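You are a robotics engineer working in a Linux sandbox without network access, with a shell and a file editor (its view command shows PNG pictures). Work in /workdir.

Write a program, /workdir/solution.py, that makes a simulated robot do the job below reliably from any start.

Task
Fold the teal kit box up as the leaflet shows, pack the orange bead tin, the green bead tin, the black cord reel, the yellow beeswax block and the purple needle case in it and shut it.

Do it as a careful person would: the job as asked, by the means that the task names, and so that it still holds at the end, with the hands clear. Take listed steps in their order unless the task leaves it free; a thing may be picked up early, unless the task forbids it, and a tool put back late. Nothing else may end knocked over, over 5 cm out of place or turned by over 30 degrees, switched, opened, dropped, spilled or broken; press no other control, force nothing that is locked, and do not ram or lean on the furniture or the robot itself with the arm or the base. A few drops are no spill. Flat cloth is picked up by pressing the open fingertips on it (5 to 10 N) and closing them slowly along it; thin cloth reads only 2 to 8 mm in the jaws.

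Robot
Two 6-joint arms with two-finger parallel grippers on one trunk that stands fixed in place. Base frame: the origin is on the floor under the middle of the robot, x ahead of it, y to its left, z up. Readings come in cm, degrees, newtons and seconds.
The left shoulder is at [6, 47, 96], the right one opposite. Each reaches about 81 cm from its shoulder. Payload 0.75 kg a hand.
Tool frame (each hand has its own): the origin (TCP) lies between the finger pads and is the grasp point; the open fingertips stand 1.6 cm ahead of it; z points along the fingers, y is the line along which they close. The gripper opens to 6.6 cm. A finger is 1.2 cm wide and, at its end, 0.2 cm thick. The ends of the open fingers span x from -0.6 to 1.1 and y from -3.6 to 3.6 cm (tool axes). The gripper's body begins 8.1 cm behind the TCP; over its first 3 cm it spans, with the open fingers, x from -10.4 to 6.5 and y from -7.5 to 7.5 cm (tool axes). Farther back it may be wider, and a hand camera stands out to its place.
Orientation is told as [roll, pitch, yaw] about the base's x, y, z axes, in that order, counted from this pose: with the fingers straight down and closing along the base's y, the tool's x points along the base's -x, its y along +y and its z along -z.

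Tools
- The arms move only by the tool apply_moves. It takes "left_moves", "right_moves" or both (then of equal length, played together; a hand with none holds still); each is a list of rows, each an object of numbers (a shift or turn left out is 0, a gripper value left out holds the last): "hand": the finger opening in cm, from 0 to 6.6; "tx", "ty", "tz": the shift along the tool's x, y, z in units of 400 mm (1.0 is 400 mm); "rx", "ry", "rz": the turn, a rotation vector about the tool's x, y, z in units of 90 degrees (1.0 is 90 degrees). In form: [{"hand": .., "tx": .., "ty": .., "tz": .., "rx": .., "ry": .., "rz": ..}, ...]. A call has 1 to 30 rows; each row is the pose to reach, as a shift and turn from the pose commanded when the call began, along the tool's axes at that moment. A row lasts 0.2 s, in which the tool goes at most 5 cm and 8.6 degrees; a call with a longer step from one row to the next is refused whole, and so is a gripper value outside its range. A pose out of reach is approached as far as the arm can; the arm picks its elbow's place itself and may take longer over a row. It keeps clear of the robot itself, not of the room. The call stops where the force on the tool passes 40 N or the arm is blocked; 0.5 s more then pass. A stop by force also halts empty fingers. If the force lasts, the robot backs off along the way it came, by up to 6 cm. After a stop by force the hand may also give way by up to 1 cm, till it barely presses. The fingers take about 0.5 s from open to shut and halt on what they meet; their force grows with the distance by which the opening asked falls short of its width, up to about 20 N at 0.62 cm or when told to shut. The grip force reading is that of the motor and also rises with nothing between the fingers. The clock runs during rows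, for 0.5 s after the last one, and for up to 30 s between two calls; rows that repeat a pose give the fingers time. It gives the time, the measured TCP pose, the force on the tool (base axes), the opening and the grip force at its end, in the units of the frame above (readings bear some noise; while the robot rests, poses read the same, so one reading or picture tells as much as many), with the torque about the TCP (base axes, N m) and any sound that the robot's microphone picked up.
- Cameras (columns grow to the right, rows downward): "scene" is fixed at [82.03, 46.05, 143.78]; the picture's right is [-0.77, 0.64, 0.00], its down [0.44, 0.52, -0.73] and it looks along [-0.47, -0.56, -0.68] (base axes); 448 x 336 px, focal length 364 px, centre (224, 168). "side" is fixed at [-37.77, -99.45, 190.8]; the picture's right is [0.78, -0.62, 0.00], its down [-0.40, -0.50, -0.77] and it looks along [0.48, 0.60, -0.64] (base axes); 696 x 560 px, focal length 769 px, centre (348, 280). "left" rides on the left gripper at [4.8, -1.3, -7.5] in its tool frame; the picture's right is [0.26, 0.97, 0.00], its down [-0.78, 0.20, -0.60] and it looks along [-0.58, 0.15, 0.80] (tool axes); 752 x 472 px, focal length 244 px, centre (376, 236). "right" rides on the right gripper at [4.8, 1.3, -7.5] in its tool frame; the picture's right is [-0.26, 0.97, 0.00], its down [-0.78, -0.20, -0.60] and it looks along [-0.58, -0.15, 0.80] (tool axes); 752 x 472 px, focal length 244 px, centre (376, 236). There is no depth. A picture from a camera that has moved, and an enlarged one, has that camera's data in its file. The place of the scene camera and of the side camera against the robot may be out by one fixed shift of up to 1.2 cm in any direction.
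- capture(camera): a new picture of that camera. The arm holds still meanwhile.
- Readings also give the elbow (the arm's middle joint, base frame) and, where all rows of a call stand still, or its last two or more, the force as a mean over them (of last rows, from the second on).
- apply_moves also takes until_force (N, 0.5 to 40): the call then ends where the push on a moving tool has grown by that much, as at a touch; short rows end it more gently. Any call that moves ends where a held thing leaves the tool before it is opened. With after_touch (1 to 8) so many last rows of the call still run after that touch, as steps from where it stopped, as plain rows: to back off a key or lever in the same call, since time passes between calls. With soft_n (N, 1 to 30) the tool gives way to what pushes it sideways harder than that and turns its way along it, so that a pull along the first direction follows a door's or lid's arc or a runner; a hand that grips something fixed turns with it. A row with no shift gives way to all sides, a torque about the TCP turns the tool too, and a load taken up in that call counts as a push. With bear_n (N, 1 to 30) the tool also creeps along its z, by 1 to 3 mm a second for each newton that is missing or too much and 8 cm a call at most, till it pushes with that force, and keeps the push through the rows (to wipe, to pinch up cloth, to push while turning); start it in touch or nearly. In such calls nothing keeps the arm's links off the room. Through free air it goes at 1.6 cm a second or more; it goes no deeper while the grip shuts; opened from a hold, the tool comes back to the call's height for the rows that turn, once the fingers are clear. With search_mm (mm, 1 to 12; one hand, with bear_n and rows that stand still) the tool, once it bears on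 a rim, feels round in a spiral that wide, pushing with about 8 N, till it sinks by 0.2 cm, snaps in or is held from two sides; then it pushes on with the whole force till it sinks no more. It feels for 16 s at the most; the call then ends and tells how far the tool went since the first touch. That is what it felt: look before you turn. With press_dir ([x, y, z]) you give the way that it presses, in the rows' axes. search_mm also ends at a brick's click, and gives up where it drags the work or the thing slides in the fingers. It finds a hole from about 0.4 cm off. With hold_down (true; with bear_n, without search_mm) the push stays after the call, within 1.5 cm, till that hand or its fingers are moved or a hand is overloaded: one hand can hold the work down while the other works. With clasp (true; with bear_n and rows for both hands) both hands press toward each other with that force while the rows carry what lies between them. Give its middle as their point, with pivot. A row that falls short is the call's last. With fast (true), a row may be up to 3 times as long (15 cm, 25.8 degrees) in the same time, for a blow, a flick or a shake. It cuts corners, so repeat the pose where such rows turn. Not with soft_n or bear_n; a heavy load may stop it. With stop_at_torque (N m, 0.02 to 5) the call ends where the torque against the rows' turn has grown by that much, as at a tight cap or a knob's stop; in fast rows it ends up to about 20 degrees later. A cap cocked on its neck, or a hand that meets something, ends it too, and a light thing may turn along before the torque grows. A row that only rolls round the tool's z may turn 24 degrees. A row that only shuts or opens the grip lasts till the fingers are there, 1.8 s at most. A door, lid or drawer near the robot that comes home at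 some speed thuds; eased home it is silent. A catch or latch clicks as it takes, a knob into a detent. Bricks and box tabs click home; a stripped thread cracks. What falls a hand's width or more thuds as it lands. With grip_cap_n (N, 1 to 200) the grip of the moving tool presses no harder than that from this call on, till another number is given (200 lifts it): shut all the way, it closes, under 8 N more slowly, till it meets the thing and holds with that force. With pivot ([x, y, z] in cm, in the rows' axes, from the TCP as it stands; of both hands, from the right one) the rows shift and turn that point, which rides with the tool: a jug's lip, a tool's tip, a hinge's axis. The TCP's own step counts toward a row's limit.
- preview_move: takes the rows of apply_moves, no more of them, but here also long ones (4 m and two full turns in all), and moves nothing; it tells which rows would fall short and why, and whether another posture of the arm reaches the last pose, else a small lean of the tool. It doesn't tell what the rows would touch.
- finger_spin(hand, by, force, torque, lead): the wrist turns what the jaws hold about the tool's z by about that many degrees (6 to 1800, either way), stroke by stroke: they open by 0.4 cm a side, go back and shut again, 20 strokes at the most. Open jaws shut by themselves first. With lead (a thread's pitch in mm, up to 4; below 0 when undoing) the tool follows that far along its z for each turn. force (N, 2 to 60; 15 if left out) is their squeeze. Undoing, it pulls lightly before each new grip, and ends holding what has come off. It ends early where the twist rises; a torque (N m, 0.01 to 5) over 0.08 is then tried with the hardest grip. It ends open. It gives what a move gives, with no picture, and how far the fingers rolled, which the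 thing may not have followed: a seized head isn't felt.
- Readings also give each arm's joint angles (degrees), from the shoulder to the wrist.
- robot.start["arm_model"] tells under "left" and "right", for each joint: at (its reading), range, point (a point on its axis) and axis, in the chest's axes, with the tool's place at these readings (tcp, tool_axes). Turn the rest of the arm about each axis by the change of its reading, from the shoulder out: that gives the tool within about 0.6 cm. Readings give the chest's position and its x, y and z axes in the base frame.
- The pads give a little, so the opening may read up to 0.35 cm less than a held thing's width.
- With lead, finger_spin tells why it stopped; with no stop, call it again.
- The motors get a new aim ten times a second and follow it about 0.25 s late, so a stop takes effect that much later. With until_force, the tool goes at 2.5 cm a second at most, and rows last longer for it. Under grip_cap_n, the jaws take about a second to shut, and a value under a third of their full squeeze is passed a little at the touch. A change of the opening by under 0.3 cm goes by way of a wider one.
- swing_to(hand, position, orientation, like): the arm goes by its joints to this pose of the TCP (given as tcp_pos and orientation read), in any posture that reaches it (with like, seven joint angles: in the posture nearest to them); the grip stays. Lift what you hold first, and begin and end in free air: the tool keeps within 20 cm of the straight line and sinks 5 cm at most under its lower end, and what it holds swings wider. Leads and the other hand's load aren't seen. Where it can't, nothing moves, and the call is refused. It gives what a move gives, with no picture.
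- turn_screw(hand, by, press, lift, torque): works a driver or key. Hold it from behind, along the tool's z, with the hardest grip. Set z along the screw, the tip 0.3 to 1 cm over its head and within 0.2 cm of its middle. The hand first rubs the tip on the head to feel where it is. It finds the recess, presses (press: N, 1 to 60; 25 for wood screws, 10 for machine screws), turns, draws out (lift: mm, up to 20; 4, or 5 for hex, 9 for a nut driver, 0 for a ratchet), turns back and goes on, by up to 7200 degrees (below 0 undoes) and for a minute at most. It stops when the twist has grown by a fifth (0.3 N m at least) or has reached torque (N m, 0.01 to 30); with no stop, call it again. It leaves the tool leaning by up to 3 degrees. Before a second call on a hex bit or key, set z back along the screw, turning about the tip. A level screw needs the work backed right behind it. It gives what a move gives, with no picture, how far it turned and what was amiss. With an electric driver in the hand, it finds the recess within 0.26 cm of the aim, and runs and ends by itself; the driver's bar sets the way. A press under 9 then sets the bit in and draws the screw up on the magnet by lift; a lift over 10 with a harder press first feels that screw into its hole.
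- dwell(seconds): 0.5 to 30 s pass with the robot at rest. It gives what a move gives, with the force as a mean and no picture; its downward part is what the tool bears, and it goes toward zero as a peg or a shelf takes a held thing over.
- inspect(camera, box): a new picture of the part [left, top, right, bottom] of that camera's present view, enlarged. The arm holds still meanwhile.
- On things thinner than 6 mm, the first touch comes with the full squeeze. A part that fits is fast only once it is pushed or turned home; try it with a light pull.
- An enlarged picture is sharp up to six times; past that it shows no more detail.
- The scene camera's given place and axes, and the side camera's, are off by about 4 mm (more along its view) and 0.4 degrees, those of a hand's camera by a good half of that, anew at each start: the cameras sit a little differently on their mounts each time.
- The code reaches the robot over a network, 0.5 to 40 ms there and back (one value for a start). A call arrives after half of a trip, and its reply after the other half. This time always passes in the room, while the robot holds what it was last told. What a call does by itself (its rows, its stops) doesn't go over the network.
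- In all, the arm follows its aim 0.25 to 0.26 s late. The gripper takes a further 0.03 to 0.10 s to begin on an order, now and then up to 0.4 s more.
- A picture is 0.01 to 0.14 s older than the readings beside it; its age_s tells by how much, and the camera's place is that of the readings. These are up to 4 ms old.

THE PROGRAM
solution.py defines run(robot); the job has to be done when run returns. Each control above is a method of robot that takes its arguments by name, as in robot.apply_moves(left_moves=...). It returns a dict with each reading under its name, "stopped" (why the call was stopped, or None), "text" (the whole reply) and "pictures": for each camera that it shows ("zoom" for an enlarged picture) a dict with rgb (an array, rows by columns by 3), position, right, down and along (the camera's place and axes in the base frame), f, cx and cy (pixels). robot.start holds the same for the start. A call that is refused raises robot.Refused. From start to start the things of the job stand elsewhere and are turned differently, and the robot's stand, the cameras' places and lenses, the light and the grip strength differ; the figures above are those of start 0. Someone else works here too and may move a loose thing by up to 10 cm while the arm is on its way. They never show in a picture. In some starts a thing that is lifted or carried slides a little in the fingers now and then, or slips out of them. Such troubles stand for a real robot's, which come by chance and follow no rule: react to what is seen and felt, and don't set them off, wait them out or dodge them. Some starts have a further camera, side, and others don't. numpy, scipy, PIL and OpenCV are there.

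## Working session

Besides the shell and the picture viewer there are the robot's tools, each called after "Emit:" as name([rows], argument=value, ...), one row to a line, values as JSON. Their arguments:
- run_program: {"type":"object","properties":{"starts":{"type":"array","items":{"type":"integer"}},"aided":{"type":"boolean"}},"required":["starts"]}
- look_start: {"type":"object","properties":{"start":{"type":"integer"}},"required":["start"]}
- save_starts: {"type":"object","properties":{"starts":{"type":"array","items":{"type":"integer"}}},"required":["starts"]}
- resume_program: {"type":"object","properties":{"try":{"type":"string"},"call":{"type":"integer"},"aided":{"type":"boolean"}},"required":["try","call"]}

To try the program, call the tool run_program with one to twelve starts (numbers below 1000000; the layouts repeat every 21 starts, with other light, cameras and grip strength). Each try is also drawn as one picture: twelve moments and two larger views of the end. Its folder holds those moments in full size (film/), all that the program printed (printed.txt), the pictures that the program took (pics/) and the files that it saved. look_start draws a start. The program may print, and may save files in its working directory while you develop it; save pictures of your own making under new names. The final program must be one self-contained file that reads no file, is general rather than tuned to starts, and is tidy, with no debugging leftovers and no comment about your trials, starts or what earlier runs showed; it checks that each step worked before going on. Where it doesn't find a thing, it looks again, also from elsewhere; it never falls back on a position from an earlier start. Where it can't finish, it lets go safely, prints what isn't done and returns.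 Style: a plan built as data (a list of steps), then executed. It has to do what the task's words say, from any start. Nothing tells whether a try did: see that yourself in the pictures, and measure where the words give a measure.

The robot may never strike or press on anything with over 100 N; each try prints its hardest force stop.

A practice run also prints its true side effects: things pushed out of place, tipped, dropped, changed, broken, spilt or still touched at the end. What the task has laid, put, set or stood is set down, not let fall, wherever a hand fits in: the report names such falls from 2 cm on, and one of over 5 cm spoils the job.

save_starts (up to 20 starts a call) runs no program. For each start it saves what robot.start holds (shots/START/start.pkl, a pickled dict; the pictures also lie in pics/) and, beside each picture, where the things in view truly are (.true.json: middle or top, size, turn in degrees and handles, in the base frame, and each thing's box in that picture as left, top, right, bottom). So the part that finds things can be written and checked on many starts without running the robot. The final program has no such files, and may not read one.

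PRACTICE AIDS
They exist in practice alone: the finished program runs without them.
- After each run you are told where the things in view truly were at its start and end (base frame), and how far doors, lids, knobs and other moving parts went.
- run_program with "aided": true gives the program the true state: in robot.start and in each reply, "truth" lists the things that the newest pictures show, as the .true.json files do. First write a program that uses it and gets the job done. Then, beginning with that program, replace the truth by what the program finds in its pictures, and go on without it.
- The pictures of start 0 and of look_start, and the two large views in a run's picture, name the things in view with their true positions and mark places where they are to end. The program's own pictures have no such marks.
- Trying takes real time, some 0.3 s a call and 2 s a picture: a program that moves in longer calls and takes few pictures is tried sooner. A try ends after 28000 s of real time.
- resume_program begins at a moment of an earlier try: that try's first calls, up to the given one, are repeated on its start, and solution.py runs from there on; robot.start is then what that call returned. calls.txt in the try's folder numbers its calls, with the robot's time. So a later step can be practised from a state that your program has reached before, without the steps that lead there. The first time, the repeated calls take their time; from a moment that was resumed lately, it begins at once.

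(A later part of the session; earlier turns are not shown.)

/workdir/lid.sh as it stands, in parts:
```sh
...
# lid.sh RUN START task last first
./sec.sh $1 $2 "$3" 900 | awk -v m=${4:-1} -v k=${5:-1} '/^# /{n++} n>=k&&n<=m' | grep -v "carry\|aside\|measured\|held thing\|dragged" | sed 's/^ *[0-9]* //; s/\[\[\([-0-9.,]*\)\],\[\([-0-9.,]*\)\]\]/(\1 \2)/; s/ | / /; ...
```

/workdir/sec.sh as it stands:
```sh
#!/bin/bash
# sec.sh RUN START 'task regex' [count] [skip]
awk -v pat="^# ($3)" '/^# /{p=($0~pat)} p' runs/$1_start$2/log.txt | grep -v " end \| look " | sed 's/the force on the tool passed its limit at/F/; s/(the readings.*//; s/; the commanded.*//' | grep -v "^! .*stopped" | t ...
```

```bash
cd /workdir; for s in 65 67; do echo "=== $s"; ./sec.sh 105 $s 'lid|bent' 200 | grep  "^[#!=]\|lead\|gentle\|raised" | cut -c1-150 | sed 's/LS[0-9]* LF[0-9]* LB[0-9]* //; s/RS[0-9]* RF[0-9]* RB[0-9]* //; s/FW[0-9]* WT[0-9]* IW[0-9]* //'| head -50; done
```

```text
=== 65
# lid call 800 t=1306
  830 gentle [[-2.38,14.86],[-0.3,13.6]] w2.43 g1 F6/19 | BW39 LID8 FL126 @33.6,14.2,-9 t0
  833 lead 126 [[-7.39,11.73],[-4.89,11.84]] w2.50 g4 F1/18 | BW39 LID32 FL132 @33.6,14.2,-9 t0
  835 lead 144 [[-9.57,8.98],[-7.22,9.84]] w2.50 g4 F2/18 | BW39 LID52 FL131 @33.6,14.2,-9 t1
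  839 lead 158 [[-10.62,6.65],[-8.57,8.03]] w2.47 g2 F2/-4 | BW39 LID66 FL130 @33.5,14.0,-8 t0
  840 lead 168 [[-10.68,4.74],[-8.89,6.46]] w2.48 g3 F2/-3 | BW39 LID78 FL130 @33.5,14.0,-8 t0
! lid: forced
# bent flap call 856 t=1382
  877 raised [[16.47,4.73],[16.63,4.64]] w0.18 g34 F1/21 | BW50 LID4 FL49 @32.8,16.9,-10 t2
  880 raised [[-4.23,17.24],[-4.12,17.39]] w0.18 g33 F-5/23 | BW50 LID22 FL37 @32.5,16.6,-7 t4
= est BW36 LID22 FL58 LW99 RW102 @33.7,15.6,-10
= tru BW37 LID22 FL58 LW99 RW103 @32.5,16.6,-9 t0
= est BW36 LID22 FL58 LW99 RW102 @33.7,15.6,-10
= tru BW37 LID22 FL58 LW99 RW103 @32.5,16.6,-9 t0
# lid call 891 t=1466
  918 gentle [[-0.51,13.71],[1.6,12.41]] w2.48 g3 F4/22 | BW37 LID58 FL113 @32.6,17.1,-8 t0
  924 lead 126 [[-7.34,11.65],[-5.3,11.72]] w2.04 g1 F3/9 | BW37 LID64 FL87 @32.0,17.4,-7 t0
  927 lead 144 [[-9.78,8.89],[-7.66,9.63]] w2.24 g4 F8/7 | BW37 LID66 FL103 @32.2,16.9,-7 t0
  931 lead 158 [[-10.13,6.23],[-8.37,7.42]] w2.12 g3 F8/-4 | BW37 LID78 FL76 @32.0,18.3,-10 t0
  935 lead 168 [[-10.45,4.9],[-9.03,6.28]] w1.98 g0 F10/0 | BW37 LID84 FL54 @32.2,18.7,-11 t0
# bent flap call 949 t=1554
  959 raised [[16.61,4.79],[16.77,4.7]] w0.18 g33 F2/19 | BW50 LID9 FL46 @32.1,18.4,-9 t1
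  962 raised [[-4.34,17.18],[-4.23,17.35]] w0.20 g33 F-4/21 | BW50 LID27 FL34 @31.8,18.3,-7 t4
= est BW40 LID22 FL61 LW99 RW99 @33.1,17.5,-10
= tru BW34 LID30 FL20 LW99 RW100 @31.7,18.3,-9 t0
= est BW40 LID22 FL61 LW99 RW99 @33.1,17.5,-10
= tru BW34 LID30 FL20 LW99 RW100 @31.7,18.3,-9 t0
# lid call 973 t=1621
  993 gentle [[-0.39,13.4],[1.67,12.16]] w2.41 g1 F3/18 | BW34 LID54 FL-28 @31.7,18.4,-9 t0
  998 lead 126 [[-7.58,11.66],[-5.55,11.72]] w2.03 g0 F-2/20 | BW34 LID57 FL-23 @31.8,18.7,-8 t0
  1001 lead 144 [[-9.81,8.99],[-7.85,9.68]] w2.08 g2 F9/20 | BW34 LID67 FL-18 @31.8,18.8,-8 t0
  1008 lead 158 [[-9.94,6.05],[-8.27,7.21]] w2.03 g1 F-4/-4 | BW34 LID78 FL-20 @31.8,19.3,-9 t0
  1011 lead 168 [[-10.48,4.93],[-9.0,6.34]] w2.04 g1 F3/-4 | BW34 LID83 FL-12 @31.8,19.2,-9 t0
# bent flap call 1026 t=1700
  1038 raised [[17.51,4.57],[17.66,4.49]] w0.18 g33 F3/21 | BW49 LID8 FL54 @31.6,18.8,-7 t0
  1041 raised [[-4.38,17.55],[-4.27,17.69]] w0.18 g33 F-0/20 | BW49 LID42 FL27 @31.5,18.8,-7 t0
= est BW40 LID22 FL61 LW94 RW94 @32.9,17.9,-8
= tru BW19 LID28 FL8 LW94 RW94 @31.7,18.9,-7 t0
= est BW40 LID22 FL61 LW94 RW94 @32.9,17.9,-8
= tru BW19 LID28 FL8 LW94 RW94 @31.7,18.9,-7 t0
=== 67
# lid call 782 t=1296
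  810 gentle [[-2.17,14.83],[-0.05,13.54]] w2.49 g2 F6/14 | BW36 LID8 FL121 @32.4,12.3,-8 t0
  816 lead 126 [[-7.97,11.71],[-5.46,11.79]] w2.51 g3 F-2/18 | BW36 LID37 FL114 @32.4,12.5,-7 t0
  822 lead 144 [[-9.6,9.46],[-7.67,10.14]] w2.05 g1 F2/19 | BW36 LID62 FL87 @32.5,12.8,-6 t0
  825 lead 158 [[-10.34,6.67],[-8.65,7.8]] w2.03 g0 F2/-5 | BW36 LID73 FL86 @32.3,13.3,-8 t0
  828 lead 168 [[-11.24,4.71],[-8.63,7.18]] w3.59 g4 F19/-5 | BW36 LID79 FL75 @32.3,13.4,-8 t0
! lid: the lid doesn't follow the fingers
# bent flap call 840 t=1375
  852 raised [[16.74,4.58],[16.91,4.49]] w0.19 g29 F-0/23 | BW49 LID5 FL50 @32.1,13.2,-5 t0
  855 raised [[-4.26,17.17],[-4.15,17.33]] w0.19 g29 F-4/24 | BW49 LID23 FL38 @31.9,13.2,-4 t2
= est BW34 LID27 FL57 LW99 RW98 @32.2,13.2,-5
= tru BW38 LID23 FL58 LW99 RW99 @31.9,13.2,-5 t0
= est BW34 LID27 FL57 LW99 RW98 @32.2,13.2,-5
= tru BW38 LID23 FL58 LW99 RW99 @31.9,13.2,-5 t0
# lid call 866 t=1444
  896 gentle [[-0.09,13.14],[2.0,11.86]] w2.45 g2 F7/20 | BW38 LID62 FL118 @32.0,13.6,-5 t0
  899 lead 126 [[-6.98,11.42],[-4.6,11.51]] w2.39 g1 F2/19 | BW38 LID64 FL93 @32.0,13.6,-4 t0
  900 lead 144 [[-9.36,9.21],[-7.41,9.91]] w2.07 g3 F3/18 | BW38 LID65 FL97 @32.0,13.6,-4 t0
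  906 lead 158 [[-10.5,6.47],[-8.82,7.59]] w2.01 g0 F2/-3 | BW38 LID76 FL84 @32.0,14.0,-5 t0
  909 lead 168 [[-11.2,4.84],[-8.59,7.29]] w3.57 g6 F23/-3 | BW38 LID79 FL80 @32.1,14.3,-6 t0
! lid: the lid doesn't follow the fingers
# bent flap call 922 t=1519
  941 raised [[17.02,4.58],[17.19,4.49]] w0.19 g29 F2/22 | BW40 LID12 FL50 @33.8,15.9,-10 t0
  944 raised [[-4.42,17.14],[-4.31,17.3]] w0.19 g29 F-4/22 | BW40 LID28 FL38 @33.5,15.8,-9 t2
= est BW32 LID30 FL59 LW98 RW98 @33.9,15.9,-10
= tru BW35 LID28 FL59 LW99 RW98 @33.5,15.9,-10 t0
= est BW32 LID30 FL59 LW98 RW98 @33.9,15.9,-10
= tru BW35 LID28 FL59 LW99 RW98 @33.5,15.9,-10 t0
# lid call 955 t=1599
  984 gentle [[0.15,12.89],[2.24,11.63]] w2.45 g1 F4/20 | BW35 LID68 FL116 @33.4,16.0,-10 t0
  993 lead 126 [[-6.63,11.69],[-4.55,11.74]] w2.09 g0 F-1/22 | BW35 LID70 FL82 @33.5,16.2,-9 t0
  996 lead 144 [[-9.42,9.14],[-7.47,9.84]] w2.07 g0 F2/23 | BW35 LID74 FL78 @33.5,16.2,-9 t0
  998 lead 158 [[-10.24,6.73],[-8.52,7.87]] w2.07 g0 F2/-4 | BW35 LID85 FL78 @33.5,16.3,-9 t0
  1001 lead 168 [[-10.61,4.86],[-9.08,6.31]] w2.11 g1 F4/-3 | BW35 LID93 FL79 @33.5,16.3,-9 t0
! lid: forced
# bent flap call 1012 t=1673
  1024 raised [[16.55,4.58],[16.72,4.49]] w0.19 g29 F2/21 | BW36 LID4 FL49 @33.1,15.3,-8 t1
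  1027 raised [[-4.21,17.24],[-4.1,17.39]] w0.19 g29 F-5/23 | BW36 LID23 FL37 @32.8,15.1,-6 t4
= est BW35 LID28 FL58 LW98 RW99 @32.5,15.4,-10
= tru BW38 LID26 FL58 LW99 RW99 @32.1,15.4,-10 t0
= est BW35 LID28 FL58 LW98 RW99 @32.5,15.4,-10
= tru BW38 LID26 FL58 LW99 RW99 @32.1,15.4,-10 t0
```

```bash
cd /workdir; cat mk.py; cat src/a_core.py; python3 -c "import pyflakes" 
```

```text
#!/usr/bin/env python3
"""mk.py final | mk.py STOP [LIMIT] [try:ck ...]"""
import sys,glob,base64,py_compile,os,time,re
os.chdir('/workdir'); s=''.join(open(f).read() for f in sorted(glob.glob('src/*.py')))
if sys.argv[1]!='final':
    a=sys.argv[1:]; cks={}
    for item in a[2:]:
        t,n=item.split(':'); log=open(f'runs/{t}/log.txt').read()
        T=float(re.search(rf'^# .* call {n} t=(\d+)',log,re.M)[1])
        calls=[l.split() for l in open(f'runs/{t}/calls.txt') if l[0].isdigit()]
        c=[int(c[0]) for c in calls if abs(float(c[1])-T)<1.2 and c[3] in('inspect','capture')]
        cks[T]=(c[-1],base64.b64encode(open(f'runs/{t}/ck_{n}.pkl','rb').read()).decode()); print(t,'call',c[-1])
    s+=f'\nSTOP={a[0]}\nLIMIT={a[1] if len(a)>1 else 3000}\nCKS={cks!r}\n'+open('dev/harness.py').read()
    if os.path.exists('dev/extra.py'): s+=open('dev/extra.py').read()
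open('solution.py','w').write(s); py_compile.compile('solution.py',doraise=True); print(time.strftime('%H:%M'),len(s.splitlines()))
"""Folds a flat mailer box, packs five things in it and shuts it.

The left hand folds; the right hand steadies the box and fetches far things. A model of the
box (its place and the angle of every crease) is fitted to the hand cameras' pictures after
each step, and a step is repeated until the model shows that it is done.
Lengths are in cm, angles in degrees (joint angles in radians), forces in newtons.
"""
import re
from itertools import cycle
from typing import NamedTuple

import cv2
import numpy as np
from scipy import ndimage, sparse
from scipy.sparse import csgraph
from scipy.spatial import KDTree
from scipy.spatial.transform import Rotation

# ---------------------------------------------------------------- geometry

TABLE = 74.0
CARD = 0.28
X, Y, UP = np.eye(3)
ZERO = np.zeros(3)
norm = np.linalg.norm


class Trouble(Exception):
    """A step can't be carried out as things stand."""


def sin(angle):
    return np.sin(np.radians(angle))


def cos(angle):
    return np.cos(np.radians(angle))


def heading(angle):
    return np.array([cos(angle), sin(angle)])


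def bearing(vector):
    return np.degrees(np.arctan2(vector[1], vector[0]))


def wrap(angle, half=180.0):
    return (angle + half) % (2 * half) - half


def turn(vector):
    """Rotation matrices of rotation vectors in degrees."""
    return Rotation.from_rotvec(np.radians(vector)).as_matrix()


def turn_between(first, second):
    """The rotation vector, in the first frame's axes, that leads to the second."""
    return np.degrees(Rotation.from_matrix(first.T @ second).as_rotvec())


def aim_tool(along, closing):
    """Tool axes with the fingers along one direction, closing along another."""
    z = along / norm(along)
    y = closing - z * (closing @ z)
    y = y / norm(y)
    return np.column_stack([np.cross(y, z), y, z])


def level(angle):
    return np.array([cos(angle), sin(angle), 0])


def on_table(place, height=0.0):
    return np.array([place[0], place[1], TABLE + height])


def densify(table, steps):
    """Rows between those of a table, so that no column changes by more than its step."""
    table, rows = np.array(table, float), []
    for first, last in zip(table, table[1:]):
        count = int(np.ceil(max(abs(last - first) / steps)))
        rows += list(np.linspace(first, last, count + 1)[:-1])
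    return rows + [table[-1]]


# ---------------------------------------------------------------- the arms

SHOULDER = {'left': np.array([6.0, 47, 96]), 'right': np.array([6.0, -47, 96])}
UPPER_ARM = np.array([5.955, 0, 30])
FOREARM = 30.0
HAND = 19.97
FLANGE = np.array([[0, 0, 1.0], [0, 1, 0], [-1, 0, 0]])
FINGERS_DOWN = np.diag([-1.0, 1, -1])
JOINT_LOW = np.radians([-172, -101, 5, -172, 12, -172])
JOINT_HIGH = np.radians([172, 68, 175, 172, 124, 172])
JOINT_STIFFNESS = np.array([80, 160, 240, 60, 200, 10.0])
JOINT_FRICTION = np.radians([0.27, 0.79, 0.44, 0.13, 0.1, 0.32])
JOINT_SAG = np.radians([0, 0.17, 0.18, 1.1, 0.3, 0])
TIP = 1.69
TIPS = UP * TIP
WIDE, GRIP_STEP = 6.6, 0.4  # a much smaller change of the opening would go by way of a wider one


def forward(side, q):
    """TCP, tool axes, and a point and the direction of each joint's axis."""
    frames = [np.eye(3)]
    for axis, angle in zip((UP, Y, Y, X, Y, X), np.degrees(q) - [0, 0, 90, 0, 0, 0]):
        frames.append(frames[-1] @ turn(axis * angle))
    shoulder = SHOULDER[side]
    elbow = shoulder + frames[2] @ UPPER_ARM
    wrist = elbow + frames[3][:, 0] * FOREARM
    axes = np.array([frame[:, i] for frame, i in zip(frames, (2, 1, 1, 0, 1, 0))])
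    points = np.array([shoulder, shoulder, elbow, wrist, wrist, wrist])
    return wrist + frames[6][:, 0] * HAND, frames[6] @ FLANGE, points, axes


def inverse(side, tcp, rot):
    """Joint angles and the wrist's distance from the shoulder, for one pose or many."""
    w = tcp - rot[..., 2] * HAND - SHOULDER[side]
    upper, slant = norm(UPPER_ARM), np.arctan2(UPPER_ARM[0], UPPER_ARM[2])
    stretch = norm(w, axis=-1)
    d = np.clip(stretch, 5, upper + FOREARM - 0.01)
    waist = np.arctan2(w[..., 1], w[..., 0])
    lift = (np.arctan2(norm(w[..., :2], axis=-1), w[..., 2]) - slant
            - np.arccos((upper ** 2 + d ** 2 - FOREARM ** 2) / (2 * upper * d)))
    elbow = np.pi + slant - np.arccos((upper ** 2 + FOREARM ** 2 - d ** 2) / (2 * upper * FOREARM))
    forearm = Rotation.from_euler('ZY', np.stack([waist, lift + elbow - np.pi / 2], -1)).as_matrix()
    m = np.swapaxes(forearm, -1, -2) @ rot @ FLANGE.T
    return np.stack([waist, lift, elbow, np.arctan2(m[..., 1, 0], -m[..., 2, 0]),
                     np.arccos(np.clip(m[..., 0, 0], -1, 1)),
                     np.arctan2(m[..., 0, 1], m[..., 0, 2])], -1), stretch


class Way(NamedTuple):
    """A waypoint: the point `tip` of the tool is at `point` and pushes with `force`."""
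    point: np.ndarray
    rot: np.ndarray
    tip: np.ndarray = TIPS
    grip: float = None
    force: np.ndarray = ZERO

    @property
    def tcp(self):
        return self.point - self.rot @ self.tip

    def shifted(self, by):
        return self._replace(point=self.point + by)

    def pushing(self, force):
        return self._replace(force=force)

    def opened(self, grip):
        return self._replace(grip=grip)

    def placed(self, place):
        """This waypoint when what it belongs to is moved from the origin to (x, y, yaw)."""
        axes = turn(UP * place[2])
        return self._replace(point=axes @ self.point + [place[0], place[1], 0], rot=axes @ self.rot)


def between(first, last, step, angle):
    """Evenly spaced waypoints that lead from one to another."""
    start = first.tcp + first.rot @ last.tip
    spin = turn_between(first.rot, last.rot)
    count = int(np.ceil(max(norm(last.point - start) / step, norm(spin) / angle,
                            norm(last.force - first.force) / 6, 0.5)))
    return [Way(start + (last.point - start) * t, first.rot @ turn(spin * t), last.tip, last.grip,
                first.force + (last.force - first.force) * t)
            for t in np.arange(1, count + 1) / count]


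class Arm:
    """One arm, driven in true coordinates: zero errors, sag, friction and give are allowed for."""

    def __init__(self, robot, side):
        self.robot, self.side, self.reply = robot, side, robot.start
        self.signs = np.array([-1, 1, 1, -1, 1, -1]) if side == 'left' else np.ones(6)
        self.errors = np.zeros(12)  # six joint zeros, then the camera's shift and turn
        self.heard, self.grip, self.other = [], WIDE, None
        tcp, rot = self.read_pose()
        picture = robot.start['pictures'][side]
        self.mount = rot.T @ (picture['position'] - tcp), rot.T @ camera_axes(picture)
        self.take_stock()

    def read_pose(self):
        angles = self.reply[self.side + '_orientation']
        rot = Rotation.from_euler('xyz', angles, degrees=True).as_matrix() @ FINGERS_DOWN
        return np.array(self.reply[self.side + '_tcp_pos']), rot

    @property
    def joints(self):
        return inverse(self.side, *self.read_pose())[0] + self.errors[:6]

    @property
    def width(self):
        return self.reply[self.side + '_gripper_width']

    @property
    def squeeze(self):
        return self.reply[self.side + '_gripper_force']

    @property
    def load(self):
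        return self.reply[self.side + '_contact_force'][2]

    def where(self, tip=TIPS):
        """The waypoint at which the tool really is."""
        tcp, rot = forward(self.side, self.joints)[:2]
        return Way(tcp + rot @ tip, rot, tip)

    def take_stock(self):
        """Starts anew from the measured pose, as the robot does after a stop."""
        self.way, self.goal, self.sent = self.where(), self.joints, Way(*self.read_pose(), ZERO)
        self.sliding, self.trim = np.zeros(6), np.zeros(6)

    def command(self, way, follow=True):
        """The pose to order so that the tool comes to rest at this waypoint."""
        q = inverse(self.side, way.tcp, way.rot)[0] + self.trim
        _, rot, points, axes = forward(self.side, q)
        torque = np.sum(axes * np.cross(way.point - points, way.force), 1) / 100
        if follow:
            self.sliding = np.clip(self.sliding + wrap(np.degrees(q - self.goal)) / 0.15, -1, 1)
            if norm(way.force) > 1:
                self.sliding[1:3] = np.clip(torque[1:3] / 0.6, -1, 1)
        self.goal = q
        masses = ((0.8, (points[1] + points[2]) / 2, 2), (0.7, 0.45 * points[2] + 0.55 * points[3], 3),
                  (0.75, points[3] + rot @ [-1, 0, 7], 6))
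        weight = sum(mass * np.sum(axes * np.cross(centre - points, -UP), 1) * (np.arange(6) < carriers)
                     for mass, centre, carriers in masses) * 0.0981
        order = (q - self.errors[:6] + JOINT_FRICTION * self.sliding - JOINT_SAG * weight
                 + torque / JOINT_STIFFNESS)
        return Way(*forward(self.side, order)[:2], ZERO, way.grip)

    def call(self, name, **arguments):
        self.reply = getattr(self.robot, name)(**arguments)
        self.heard.append(str(self.reply.get('heard')))
        return self.reply['stopped']

    def swing(self, way):
        """Goes by the joints to a waypoint in free air."""
        self.goal, self.trim = self.joints, np.zeros(6)
        order = self.command(way)
        angles = Rotation.from_matrix(order.rot @ FINGERS_DOWN).as_euler('xyz', degrees=True)
        like = np.degrees(np.insert(self.goal * self.signs, 2, 0))
        try:
            stopped = self.call('swing_to', hand=self.side, position=order.point.tolist(),
                                orientation=angles.tolist(), like=like.tolist())
        except self.robot.Refused as refusal:
            self.take_stock()
            raise Trouble(f'the {self.side} arm finds no way: {refusal}')
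        self.way, self.sent = way, order
        if stopped:
            self.take_stock()
            raise Trouble(stopped)

    def send(self, orders, **options):
        """Plays ordered poses as rows; a stop because the jaws lost touch is no mishap."""
        steps, last, shortfall = [], self.sent, 0
        for order in orders:
            steps += between(last, order, 4.7, 8.2)
            last = order
        while steps:
            rows, batch, steps = [], steps[:30], steps[30:]
            for order in batch:
                shift = self.sent.rot.T @ (order.point - self.sent.point) / 40
                spin = turn_between(self.sent.rot, order.rot) / 90
                rows.append(dict(zip(('tx', 'ty', 'tz', 'rx', 'ry', 'rz'), map(float, (*shift, *spin)))))
                if order.grip is not None and abs(order.grip - self.grip) > 0.34 * (0 < order.grip < WIDE):
                    self.grip = rows[-1]['hand'] = float(np.clip(order.grip, 0, WIDE))
            if 'bear_n' in options:
                options.update(press_dir=(self.sent.rot.T @ -UP).tolist(), hold_down=True)
            stopped = self.call('apply_moves', **{self.side + '_moves': rows}, **options)
            self.sent = batch[-1]
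            short = re.search(r'out of reach.*?row (\d+).*?short by ([\d.]+) cm and ([\d.]+)', self.reply['text'])
            if short and not stopped:
                shortfall += max(0.1, float(short[2]), float(short[3]) / 8)
                if shortfall > 0.5:
                    self.take_stock()
                    raise Trouble(f"the {self.side} arm doesn't reach there")
                self.grip, self.sent, steps = np.inf, batch[int(short[1]) - 1], batch[int(short[1]):] + steps
            if stopped:
                row, load = re.search(r'row (\d+)', stopped), self.other.load
                self.grip, self.other.reply = np.inf, self.reply
                if not (row and 'held thing' in stopped):
                    self.take_stock()
                    self.other.take_stock()
                    raise Trouble(stopped)
                self.other.press_again(load)
                self.sent, rest = Way(*self.read_pose(), ZERO), batch[int(row[1]) - 1:] + steps
                if 'bear_n' in options:
                    rest = [order.shifted(UP * (self.sent.point - rest[0].point)[2]) for order in rest + rest[-1:] * 3]
                steps = between(self.sent, rest[0], 4.7, 8.2) + rest[1:]

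    def press_again(self, load):
        """Takes up its push again after a stop of the other arm has ended it."""
        self.sent = Way(*self.read_pose(), ZERO)
        for count in range(2 * (norm(self.way.force) > 1)):
            if count and self.load > load - 3:
                break
            self.sent = self.sent.shifted(UP * count * min(1.5, (load - self.load) / 7))
            self.send([self.command(self.way, False)] * 2)

    def spread(self, ways, step, angle):
        path = []
        for way in ways:
            path += between(path[-1] if path else self.way, way, step, angle)
        return path

    def move(self, *ways, hold=0, step=2.5, angle=6, **options):
        """Follows waypoints in straight lines and stays for `hold` more rows."""
        path = self.spread(ways, step, angle)
        orders = [self.command(way) for way in path]
        self.way = path[-1]
        self.send(orders + orders[-1:] * hold, **options)

    def bear(self, *ways, press, pull=ZERO, hold=0, **options):
        """Follows waypoints while the robot keeps the tool pressed down with a set force."""
        before, force = self.way.force, pull - UP * press
        path = self.spread([way.pushing(before) for way in ways], 3, 6)
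        path += path[-1:] * hold
        orders = []
        for i, way in enumerate(path):
            plain = self.command(way, False)
            order = self.command(way.pushing(before + (force - before) * min(1, (i + 1) / min(3, len(path)))), False)
            orders.append(order.shifted(UP * (plain.point - order.point + (plain.rot - order.rot) @ way.tip)[2]))
        self.send(orders, bear_n=press, **options)
        last = path[-1]
        self.way = last.shifted(UP * (self.where(last.tip).point - last.point)[2]).pushing(force)
        self.sent = self.command(self.way)

    def settle(self, *ways, within=0.1, tries=3, **options):
        """Moves to a waypoint, then corrects what the readings show to be left over."""
        self.move(*ways, hold=1, **options)
        way = self.way
        for _ in range(tries):
            if norm(way.point - self.where(way.tip).point) < within:
                break
            left_over = inverse(self.side, way.tcp, way.rot)[0] - self.joints
            self.trim = np.clip(self.trim + 0.8 * left_over, -0.05, 0.05)
            self.move(way, hold=1)

    def rise(self, height):
        """Lets go, lifts the fingertips to this height over the table and opens the hand."""
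        way = self.way.pushing(ZERO).opened(min(WIDE, self.width + 0.9))
        lift = max(0, TABLE + height - way.point[2])
        self.move(way, way.shifted(UP * lift * 0.7), way.shifted(UP * lift).opened(WIDE),
                  step=3, hold=1, grip_cap_n=200)

    def wait(self, seconds):
        self.call('dwell', seconds=seconds)


def camera_axes(picture):
    axes = np.column_stack([picture['right'], picture['down'], picture['along']])
    return Rotation.from_matrix(axes).as_matrix()
Traceback (most recent call last):
  File "<string>", line 1, in <module>
    import pyflakes
ModuleNotFoundError: No module named 'pyflakes'
```

```bash
cd /workdir; sed -n '1,/^class RaiseBack/p' src/d_tasks.py
```

```text
# ---------------------------------------------------------------- the tasks

class Section:
    """The upright plane across a crease; a spot in it is (outward from the crease, above the table).

    At a positive tilt the hand leans inward and its outer finger is the higher one.
    `flip` is 1 or -1 and tells which way round the hand is turned.
    """

    def __init__(self, box, at, out, flip):
        self.box, self.origin, self.out, self.flip = box, box.at(*at), box.axes @ [*out, 0], flip

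    def middle(self, spot, tilt, grip=None, press=0, offset=0):
        rot = turn(np.cross(self.out, UP) * tilt) @ aim_tool(-UP, -self.out * self.flip)
        return Way(self.origin + self.out * spot[0] + UP * spot[1], rot, TIPS + Y * self.flip * offset, grip, -UP * press)

    def inner(self, spot, tilt, width, press=0):
        return self.middle(spot, tilt, width, press, width / 2)

    def outer(self, spot, tilt, width, press=0):
        return self.middle(spot, tilt, width, press, -width / 2)

    def astride(self, inner, outer, press=0):
        line = np.subtract(outer, inner)
        return self.middle(inner + line / 2, bearing(line), norm(line), press)

    def tips(self, arm):
        """Where the inner and the outer fingertip really are."""
        points = [arm.where(TIPS + Y * self.flip * side * arm.width / 2).point for side in (1, -1)]
        return (np.array(points) - self.origin) @ np.column_stack([self.out, UP])


def along_card(*links, face=CARD / 2):
    """The spot on the card's outer face at the end of (length, angle) links from a crease."""
    spot, direction = np.array([0, CARD / 2]), 0
    for length, angle in links:
        direction += angle
        spot = spot + length * heading(direction)
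    return spot + face * heading(direction - 90)


SIDES = ('left', 'right')
UPRIGHT = 80  # only the tabs keep the front wall steeper than this
LOCKED = {'front wall': 89.5, 'wall top': 83, 'inner wall': 96,
          'left side': 89.5, 'right side': 89.5, 'left front ear': 90, 'right front ear': 90}


def sprung_back(peak):
    """The angle at which a crease comes to rest after it was bent this far."""
    return 0.58 * (peak - 13)


class Task:
    """Something to be done to the box, attempted until `done` holds for what the cameras show.

    `course` gives, for each arm, the waypoints that decide where the box has to stand,
    and `outcome` the angles that the creases should have afterwards. Things in its way
    are put `ASIDE` so far from the middle of the workplace. Of its `tries`, `patience` are made
    in a row before the step's other tasks get a turn; each is judged by at least `looks` pictures.
    """
    choices, outcome, tries, patience, looks = (1, -1), {}, 4, 20, 1
    KEEP_FREE, ASIDE = np.zeros((0, 3)), 43

    def course(self, box, choice):
        return {}

    def review(self, job):
        """Follows up the look after an attempt."""


class Fold(Task):
    """Turns a panel up and well past its goal, so that it springs back to it.

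    That takes up to three goes: cracking the flat crease, turning the panel over in a pinch,
    and pressing it down farther than a pinching hand can lean.
    """
    tries, SPAN, STEEP, PINCHED = 10, 6.2, 42, 132

    def __init__(self, name, at, out, length, peak, least):
        self.name, self.at, self.out, self.length = name, at, out, length
        self.peak, self.least, self.dwell = peak, least, 0
        self.spans = cycle((self.SPAN, self.SPAN, self.SPAN - 0.3))
        self.outcome = {name: sprung_back(peak)}

    def angle(self, box):
        return sum(box[name] for name in self.outcome)

    def done(self, job):
        return self.angle(job.box) >= self.least

    def course(self, box, flip):
        section, length, pinched = Section(box, self.at, self.out, flip), self.length, min(self.peak, self.PINCHED)
        return {'left': [section.outer((length + 1, 8), -4, self.SPAN), section.outer((length + 1, 0.3), -22, 4),
                         section.outer((length + 0.5, 0), -4, self.SPAN), section.inner((length - self.SPAN, CARD), self.STEEP, 5.6),
                         section.outer(along_card((length - 1.6, pinched)), pinched - 90, 0.3),
                         *[section.inner((-4.8, CARD), self.STEEP, 2.5)] * (self.peak > pinched)]}

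    def attempt(self, job, flip):
        section, angle = Section(job.box, self.at, self.out, flip), self.angle(job.box)
        if angle < 17:
            self.crack(job, section, angle)
            return {self.name: 27}
        if angle < 55 or self.peak <= self.PINCHED:
            peak = self.turn_over(job, section, angle)
        else:
            peak = self.press_over(job, section, angle)
        if peak == self.peak:
            self.least, self.dwell = self.least - 2, min(30, self.dwell + 10)
        return {self.name: sprung_back(peak)}

    def crack(self, job, section, angle, margin=-0.45, squeeze=12):
        """The inner finger holds the card down; the outer one bears on the edge and levers it up."""
        arm, span = job.left, next(self.spans)
        edge = along_card((self.length, angle))[0]
        reach, tilt = edge + 0.6, -2.4
        job.travel(arm, section.outer((reach, 8), -4.5, span))
        arm.move(section.outer((reach, 1), -4.5, span))
        arm.move(section.outer((reach, 0.15), -4.5, span), step=0.4, hold=1)
        arm.bear(section.outer((reach, 0), -4.5, span), press=2, hold=2)
        for nudge in (1.2, 0.5, 0.5, 0.5):
            if section.tips(arm)[1, 0] < edge:
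                break
            arm.bear(*[section.outer((reach - nudge * t, 0), -4.5, span) for t in (0.3, 0.6, 1)], press=2, hold=2)
            reach -= nudge
        pin = (reach - span, CARD)
        arm.bear(section.outer((reach, 0), -3.4, span), section.inner(pin, tilt, span), press=10, hold=1)
        for steepest in (14, self.STEEP) if angle < 6 else (self.STEEP,):
            for _ in range(3):
                arm.bear(section.inner(pin, tilt, span), press=20, hold=3)
                step = np.diff(section.tips(arm)[:, 1])[0] + CARD - 0.02
                if abs(step) < 0.05:
                    break
                tilt -= np.clip(np.degrees(step / span), -1, 1)
            arm.bear(section.inner(pin, tilt, span).opened(edge + margin), press=20, hold=5, grip_cap_n=squeeze)
            job.note('shut', section.tips(arm))
            behind = span - self.length
            arm.bear(*[section.inner((pin[0], CARD + 0.2 * sin(max(t, 0))), t,
                                     behind * cos(t) + np.sqrt(self.length ** 2 - (behind * sin(t)) ** 2)).opened(None)
                       for t in (*(tilt + np.arange(0.7, 3, 0.7)), *np.arange(2, steepest + 2.5, 2.5))], press=20, hold=4)
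            job.note('tilt', section.tips(arm))
            pin = (section.tips(arm)[0, 0], CARD)
            if steepest < self.STEEP:
                arm.bear(section.inner(pin, steepest, WIDE), section.inner(pin, tilt + 1, WIDE), press=20, hold=1)
                span = WIDE
        arm.bear(arm.way.opened(None), press=5, hold=3)
        arm.bear(*[section.inner(pin, self.STEEP, width) for width in np.linspace(arm.width, WIDE, 6)], press=5)
        arm.rise(9)

    def turn_over(self, job, section, angle):
        """Scoops up the raised edge, pinches the panel, turns it and eases it back."""
        arm, edge, peak = job.left, along_card((self.length, angle)), min(self.peak, self.PINCHED)
        first = np.clip(angle + 35, 68, 90)
        low, tilt = max(0.3, edge[1] - 1.9 * sin(first)), first - 90
        hold_at = self.length - (edge[1] - low) / sin(first)
        scoop = (edge[0] - (edge[1] - low) / np.tan(np.radians(first - 5)) - 0.2, low)

        def pinched(at_angle, force):
            return section.outer(along_card((hold_at, at_angle)), at_angle - 90, 0.3, force).opened(0)

        job.travel(arm, section.outer(edge + (1.5, 6), tilt, 4))
        arm.move(section.outer((edge[0] + 1.2, edge[1] + 3), tilt, 4), section.outer((edge[0] + 1, low + 1.2), tilt, 4))
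        arm.move(section.outer((edge[0] + 0.6, low), tilt, 4), section.outer(scoop, tilt, 4), step=0.4, hold=1)
        job.note('scoop', section.tips(arm))
        arm.move(*[section.outer(scoop, tilt, width) for width in (3.1, 2.2, 1.4)],
                 section.outer(np.add(scoop, (0, 0.2)), tilt, 1).opened(0), hold=1, grip_cap_n=200)
        job.note('grip', section.tips(arm))
        arm.move(*[pinched(a, 3) for a in np.linspace(first, peak, 9)], hold=1)
        job.note('turned', section.tips(arm))
        if self.dwell and peak == self.peak:
            arm.wait(self.dwell)
        arm.move(*[pinched(a, 1) for a in np.linspace(peak, sprung_back(peak) + 8, 8)])
        arm.move(pinched(sprung_back(peak) + 8, 0).opened(4.5), hold=1)
        arm.rise(9)
        return peak

    def press_over(self, job, section, angle):
        """The inner finger holds the card down far behind the crease; the outer one closes on the panel."""
        arm, edge, peak = job.left, along_card((self.length, angle)), self.peak
        pin = (max(edge[0] + 0.3 - WIDE, -5), CARD)
        angles = np.linspace(angle, peak, 80)
        edges = np.array([along_card((self.length, a)) for a in angles]) - pin
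        up_pad = np.interp(angles, [angle, angle + 30], [edges[0, 1], 1.2])
        tilts = np.minimum(self.STEEP, bearing(edges.T) - np.degrees(np.arcsin(up_pad / norm(edges, axis=1))))
        by_pad = np.sum(edges.T * (heading(tilts) - 0.087 * heading(tilts + 90)), 0)
        by_tip = np.sum(edges.T * heading(angles - 90), 0) / np.maximum(0.5, cos(angles - 90 - tilts))
        widths = np.where(angles > tilts + 85, np.maximum(by_pad, by_tip), by_pad)
        rows = np.cumsum(np.maximum(abs(np.gradient(tilts)) / 2.5, abs(np.gradient(widths)) / 0.2))
        picks, narrowest = np.searchsorted(rows, np.arange(rows[-1], 0, -1)[::-1]), widths[-1] - 0.3
        grips = narrowest + np.floor(np.maximum(0, widths - 0.66 - narrowest) / GRIP_STEP) * GRIP_STEP

        above = section.outer((edge[0] + 0.6, 8), 0, WIDE)
        job.travel(arm, above)
        arm.move(above, section.outer((edge[0] + 0.6, 1.5), 0, WIDE))
        arm.move(section.inner((pin[0], 0.45), 0, WIDE), step=0.5, hold=1)
        arm.bear(section.inner(pin, 0, WIDE), press=18, hold=3)
        arm.bear(section.inner(pin, 0, widths[0]).opened(grips[0]), press=18, hold=1, grip_cap_n=18)
        job.note('shut', section.tips(arm))
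        arm.bear(*[section.inner((pin[0], CARD + 0.2 * sin(tilts[i])), tilts[i], widths[i]).opened(grips[i]) for i in picks],
                 press=18, hold=4)
        job.note('stroke', widths[-1], section.tips(arm))
        if self.dwell:
            arm.wait(self.dwell)
        pin = (section.tips(arm)[0, 0], CARD)
        arm.bear(arm.way.opened(None), press=10, hold=2)
        arm.bear(*[section.inner(pin, tilts[-1], width) for width in np.arange(WIDE, arm.width, -0.6)[::-1]],
                 section.inner(pin, 12, WIDE), press=10, hold=1)
        arm.rise(9)
        return peak


class WallTop(Fold):
    """Works the crease above the front wall, as only its spring drives the tabs into their slots later.

    The inner wall's own crease has to stay stiff for that. So the panel is never pinched but pressed over
    by its edge, and that is squeezed no harder than it takes to keep it on the finger.
    """
    tries, PINCHED, pressed, squeeze = 20, 70, False, 8

    def __init__(self):
        super().__init__('wall top', (0, -10.7), (0, -1), 4.8, 122, 51)
        self.outcome = {'wall top': 56, 'inner wall': 0}

    def attempt(self, job, flip):
        section, angle = Section(job.box, self.at, self.out, flip), max(0, self.angle(job.box))
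        self.pressed = angle > (33 if self.pressed else 25)
        if self.pressed:
            self.press_over(job, section, angle)
            self.least -= angle > 42
            return self.outcome
        if angle > 12:
            self.crack(job, section, angle, -0.1, min(self.squeeze - 2, 8))
        else:
            self.crack(job, section, angle, 0.3, self.squeeze)
        self.squeeze = min(12, self.squeeze + 0.6)
        return {'wall top': 10 + angle, 'inner wall': 0}


class Ear(Task):
    """One fingertip stands on the base like a compass's point; the other sweeps the ear in.

    A row of `SWEEP` is the second finger's direction and distance from the first, and the hand's lean and tilt.
    """
    tries, PIVOT, STEPS = 7, (1.7, -4.0), (5.1, 0.48, 5, 4.1)
    SWEEP = [(136, 6.6, -16, 9), (105, 6.6, -16, 9), (80, 6.6, 3, 10), (76, 6.2, 6, 10), (66, 5.0, 13, 9),
             (56, 3.7, 16, 9), (43, 2.0, 18, 8), (27, 0.6, 20, -4)]

    def __init__(self, side, end, least=73, dwell=0):
        self.name, self.least, self.dwell, self.sweep = f'{side} {end} ear', least, dwell, np.array(self.SWEEP)
        self.corner = np.array([-1 if side == 'left' else 1, -1 if end == 'front' else 1])
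        self.outcome = {self.name: least + 4}

    def done(self, job):
        return job.box[self.name] >= self.least

    def ways(self, box, flip):
        inward, onward = box.axes @ X * -self.corner[0], box.axes @ Y * self.corner[1]
        pivot = box.at(*self.corner * (8.65, 6.1)) + inward * self.PIVOT[0] + onward * self.PIVOT[1]
        ways = []
        for angle, width, lean, tilt in densify(self.sweep, self.STEPS):
            out, ahead = inward * cos(angle) + onward * sin(angle), inward * sin(angle) - onward * cos(angle)
            rot = turn(np.cross(out, UP) * tilt) @ turn(np.cross(UP, ahead) * lean) @ aim_tool(-UP, -out * flip)
            ways.append(Way(pivot + UP * (0.3 + 0.6 * abs(sin(lean))), rot, TIPS + Y * flip * width / 2, width))
        return ways

    def course(self, box, flip):
        ways = self.ways(box, flip)
        return {'left': [ways[0].shifted(UP * 8), *ways[::6], ways[-1]]}

    def attempt(self, job, flip):
        angle = job.box[self.name]
        return self.turn_in(job, self.ways(job.box, flip)[0 if angle < 15 else min(10, int(angle / 9)):])

    def turn_in(self, job, ways):
        arm = job.left
        job.travel(arm, ways[0].shifted(UP * 8))
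        arm.settle(ways[0].shifted(UP * 1.2), within=0.25, tries=1)
        arm.move(ways[0], step=0.6, hold=1)
        arm.bear(ways[0], press=20, hold=3)
        job.note('down', (arm.where(ways[0].tip).point - ways[0].point) @ job.box.axes)
        arm.bear(*ways[1:], press=20, hold=2)
        job.note('swept', (arm.where(ways[-1].tip).point - ways[-1].point) @ job.box.axes)
        if self.dwell:
            arm.wait(self.dwell)
        arm.bear(*ways[:-13:-1], press=14)
        arm.rise(9)
        self.least, self.dwell = self.least - 1.5, min(30, self.dwell + 12)
        return self.outcome


class BackEar(Ear):
    """Takes a back ear farther in than a right angle, as it would jam on the rising back wall otherwise.

    This needs the sides held fast by the front wall. The compass's point stands out of the ear's way.
    """
    PIVOT, STEPS = (3.2, -4.7), (3, 0.35, 5, 2)
    SWEEP = [(100, 6.6, 0, 3), (97, 4.9, 0, 7), (94, 4.0, 0, 8), (100, 3.25, 0, 8), (112, 2.85, 0, 8), (124, 2.5, 0, 8)]

    def __init__(self, side, least=87):
        super().__init__(side, 'back', least, 10)

    def attempt(self, job, flip):
        ways = self.ways(job.box, flip)
        self.sweep[-1, 0] = min(138, self.sweep[-1, 0] + 5)
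        return self.turn_in(job, ways)


class SteadiedTask(Task):
    """Work for the left hand at a crease, while the right hand holds the box down from the other end."""

    def hold(self, box):
        along = box.axes @ [0, sin(self.SLANT), -cos(self.SLANT)]
        rot = max((aim_tool(along, box.axes @ X * flip) for flip in (1, -1)), key=lambda rot: rot[2, 0])
        return Way(box.at(*self.HOLD_AT), rot, TIPS - X * 0.6, 3.5)

    def section(self, box, flip):
        return Section(box, self.CREASE, (0, np.sign(self.CREASE[1])), flip)

    @staticmethod
    def near(hold):
        return hold.shifted(UP * 4 - 3 * hold.rot[:, 2])

    def course(self, box, flip):
        hold = self.hold(box)
        return {'right': [self.near(hold), hold], 'left': self.left_course(self.section(box, flip))}

    def attempt(self, job, flip):
        hold = self.hold(job.box)
        job.travel(job.right, self.near(hold))
        if not self.take_hold(job, job.right, hold):
            raise Trouble('the right hand finds no hold on the box')
        expected = self.work(job, self.section(job.box, flip))
        self.leave(job)
        return expected or self.outcome

    def take_hold(self, job, arm, hold):
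        for _ in range(3):
            arm.settle(hold.shifted(UP * 0.8), within=0.08, tries=4)
            arm.move(hold.pushing(-UP * self.PRESS), hold=2)
            job.note('hold', arm.where(hold.tip).point - hold.point, arm.load)
            if arm.where(hold.tip).point[2] > hold.point[2] - 0.8:
                return True
            arm.move(hold.shifted(UP * 0.8))
            hold = hold.shifted(job.box.axes @ Y * 0.45)
        return False

    @staticmethod
    def leave(job, aside=0):
        """Takes the right hand off the box, if it is still there."""
        hold = job.right.way.pushing(ZERO)
        if job.right.way.force.any():
            clear = hold.shifted(UP * 1.2 - 5 * hold.rot[:, 2])
            job.right.move(hold.shifted(UP * 0.8), clear, clear.shifted(np.array([0.3, -1, 0.2]) * aside), step=4)


class FrontTask(SteadiedTask):
    CREASE, HOLD_AT, SLANT, PRESS = (0, -6.4), (0, 3.9, CARD), -38, 13
    CHAIN = ('front wall', 'wall top', 'inner wall')


class RaiseFront(FrontTask):
    """Lifts the front wall by the inner wall, which stands up from its edge, till a fingertip fits under it."""
    name, outcome, tries = 'front wall', {'front wall': 30}, 5

    def done(self, job):
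        return job.box['front wall'] > 19

    @staticmethod
    def pinch(section, wall, top, total, at=2.4, grip=0):
        return section.outer(along_card((4.3, wall), (0.65, top), (at, total - wall - top)), total - 90, 0.3).opened(grip)

    def left_course(self, section):
        return [self.pinch(section, 0, 55, 58, 8), self.pinch(section, 0, 55, 58), self.pinch(section, 62, 40, 106)]

    def work(self, job, section):
        arm, (wall, top, inner) = job.left, (job.box[name] for name in self.CHAIN)
        total = wall + top + inner
        job.travel(arm, self.pinch(section, wall, top, total, 8).shifted(UP), alone=False)
        arm.move(*[self.pinch(section, wall, top, total, at, 3.5) for at in (6, 2.4)], hold=1)
        arm.move(self.pinch(section, wall, top, total), hold=2, grip_cap_n=200)
        job.note('grip', section.tips(arm))
        for poses in (((wall, total, 0), (25, 106, 3)), ((25, 106, 3), (62, 106, 5))):
            arm.move(*[self.pinch(section, w, top, t).pushing(-section.out * push) for w, t, push in densify(poses, (5, 6, 9))], hold=2)
            job.note('lifted', section.tips(arm))
        arm.move(*[self.pinch(section, w, top, t) for w, t in np.linspace((62, 106), (30, 30 + top + inner), 6)])
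        arm.move(self.pinch(section, 30, top, 30 + top + inner, grip=4.5), hold=1)
        arm.rise(13)


class RollOver(FrontTask):
    """Pushes the front wall upright, rolls the inner wall over the ears and squeezes its tabs into their slots."""
    name, outcome, tries = 'inner wall', LOCKED, 7
    HINGE, LEAN, DEPTH = np.array([-0.45, 4.75]), -52, 0.6

    def done(self, job):
        return job.box['front wall'] > UPRIGHT

    def left_course(self, section):
        return [*self.shove(section, 30)[::3], *[section.outer((0, height), 0, 3) for height in (self.DEPTH, 10)]]

    def shove(self, section, wall):
        """Waypoints on which the outer fingertip pushes a half-raised front wall upright."""
        fingers = heading(90 + self.LEAN)
        spot = along_card((4.3, wall)) - fingers * 0.9 if wall < 38 else along_card((3.4, wall))
        return [*[section.outer(spot + shift, self.LEAN, WIDE) for shift in ((1.2, 0) + 6 * fingers, (1.2, 0), (0, 0))],
                *[section.outer(along_card((3.4, angle)), self.LEAN, WIDE).pushing(-section.out * (angle - 30) / 15)
                  for angle in np.linspace(max(wall, 38) + 5, 90, 9)]]

    def rolling(self, section, direction, press):
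        """The outer fingertip is on the front wall, the inner one on the inner wall, which points in a direction."""
        inner = self.HINGE + 3 * heading(direction)
        outer = np.array([np.interp(direction, [205, 235], [0.4, 0.1]), np.interp(direction, [160, 195, 235], [3.1, 2.2, 1.7])])
        return section.inner(inner, min(-8, bearing(outer - inner)), norm(outer - inner), press)

    def work(self, job, section):
        arm, press, ways = job.left, 3, self.shove(section, job.box['front wall'])
        job.travel(arm, ways[0], alone=False)
        arm.settle(*ways[1:], within=0.3, tries=2, step=1.2)
        job.note('upright', section.tips(arm))
        arm.settle(*[section.outer(along_card((height, 89)), self.LEAN, width).pushing(-section.out * 2.5 - UP * 1.5)
                     for height, width in ((3.2, 6), (3.0, 5.4), (3.0, 4.9))], within=0.35, tries=2)
        job.note('closer', section.tips(arm))
        arm.trim = np.zeros(6)
        arm.move(self.rolling(section, 160, 1).pushing(-section.out * 2), step=0.6, angle=4, hold=1)
        for _ in range(14):
            direction = bearing(section.tips(arm)[0] - self.HINGE) % 360
            job.note('roll', direction, press, section.tips(arm))
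            if direction > 231 and arm.width < 2.8:
                break
            if direction < 145 or press > np.interp(direction, [160, 210], [7, 24]):
                raise Trouble("the inner wall doesn't come over")
            arm.move(self.rolling(section, min(241, direction + 13), press), step=0.5, angle=4, hold=1)
            press = min(20, press + 3 * (bearing(section.tips(arm)[0] - self.HINGE) % 360 < direction + 8))
        return self.lock(job, section)

    def lock(self, job, section):
        """Rocks the squeezing hand, which lifts the tabs over the base till they drop into their slots."""
        arm = job.left
        arm.heard.clear()

        def clicks():
            return ' '.join(arm.heard).count('click')

        def squeezing(tilt, press, pull=0):
            way = section.outer((0.05, self.DEPTH), tilt, max(0.8, arm.width - 0.4)).opened(0)
            return way.pushing(section.out * pull - UP * press)

        arm.settle(section.outer((0.05, self.DEPTH), -5, 2.4, 4).opened(min(arm.grip, 2.3)), within=0.3, tries=1)
        job.note('narrow', section.tips(arm))
        if arm.width > 2.95:
            raise Trouble("the inner wall's edge is caught on a finger")
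        arm.move(squeezing(0, 2), hold=3)
        job.note('squeeze', section.tips(arm))
        for count in range(12):
            if clicks() > 1:
                break
            if arm.width > 1.1:
                arm.move(squeezing(-19, 3, min(7, 3 + count)), angle=4, hold=3 + count, grip_cap_n=200)
                job.note('lift', section.tips(arm))
                arm.move(squeezing(0, 3, min(7, 3 + count)), angle=4, hold=2)
            else:
                arm.move(squeezing(-3, 0), hold=3, grip_cap_n=7)
                job.note('ease', section.tips(arm))
                if count > 4 and count % 2:
                    arm.move(arm.way.opened(1.4), section.outer((0.05, 2), 0, 1.4), hold=1)
                    arm.move(section.outer((0.05, 2), 0, 0.9).opened(0), hold=4, grip_cap_n=13)
                arm.move(squeezing(3, 8 + 8 * (count > 4)), step=0.5, angle=2, hold=3)
            job.note('rock', section.tips(arm))
        arm.move(section.middle((-0.45, self.DEPTH + 0.4), 0, 4), hold=1, grip_cap_n=200)
        arm.rise(12)
        return self.outcome if clicks() else dict(zip(self.CHAIN, (52, 58, 45)))


class BackTask(SteadiedTask):
    CREASE, HOLD_AT, SLANT, PRESS = (-3.5, 6.4), (5.6, -5.95, 4.5), 54, 12


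class RaiseBack(BackTask):
```

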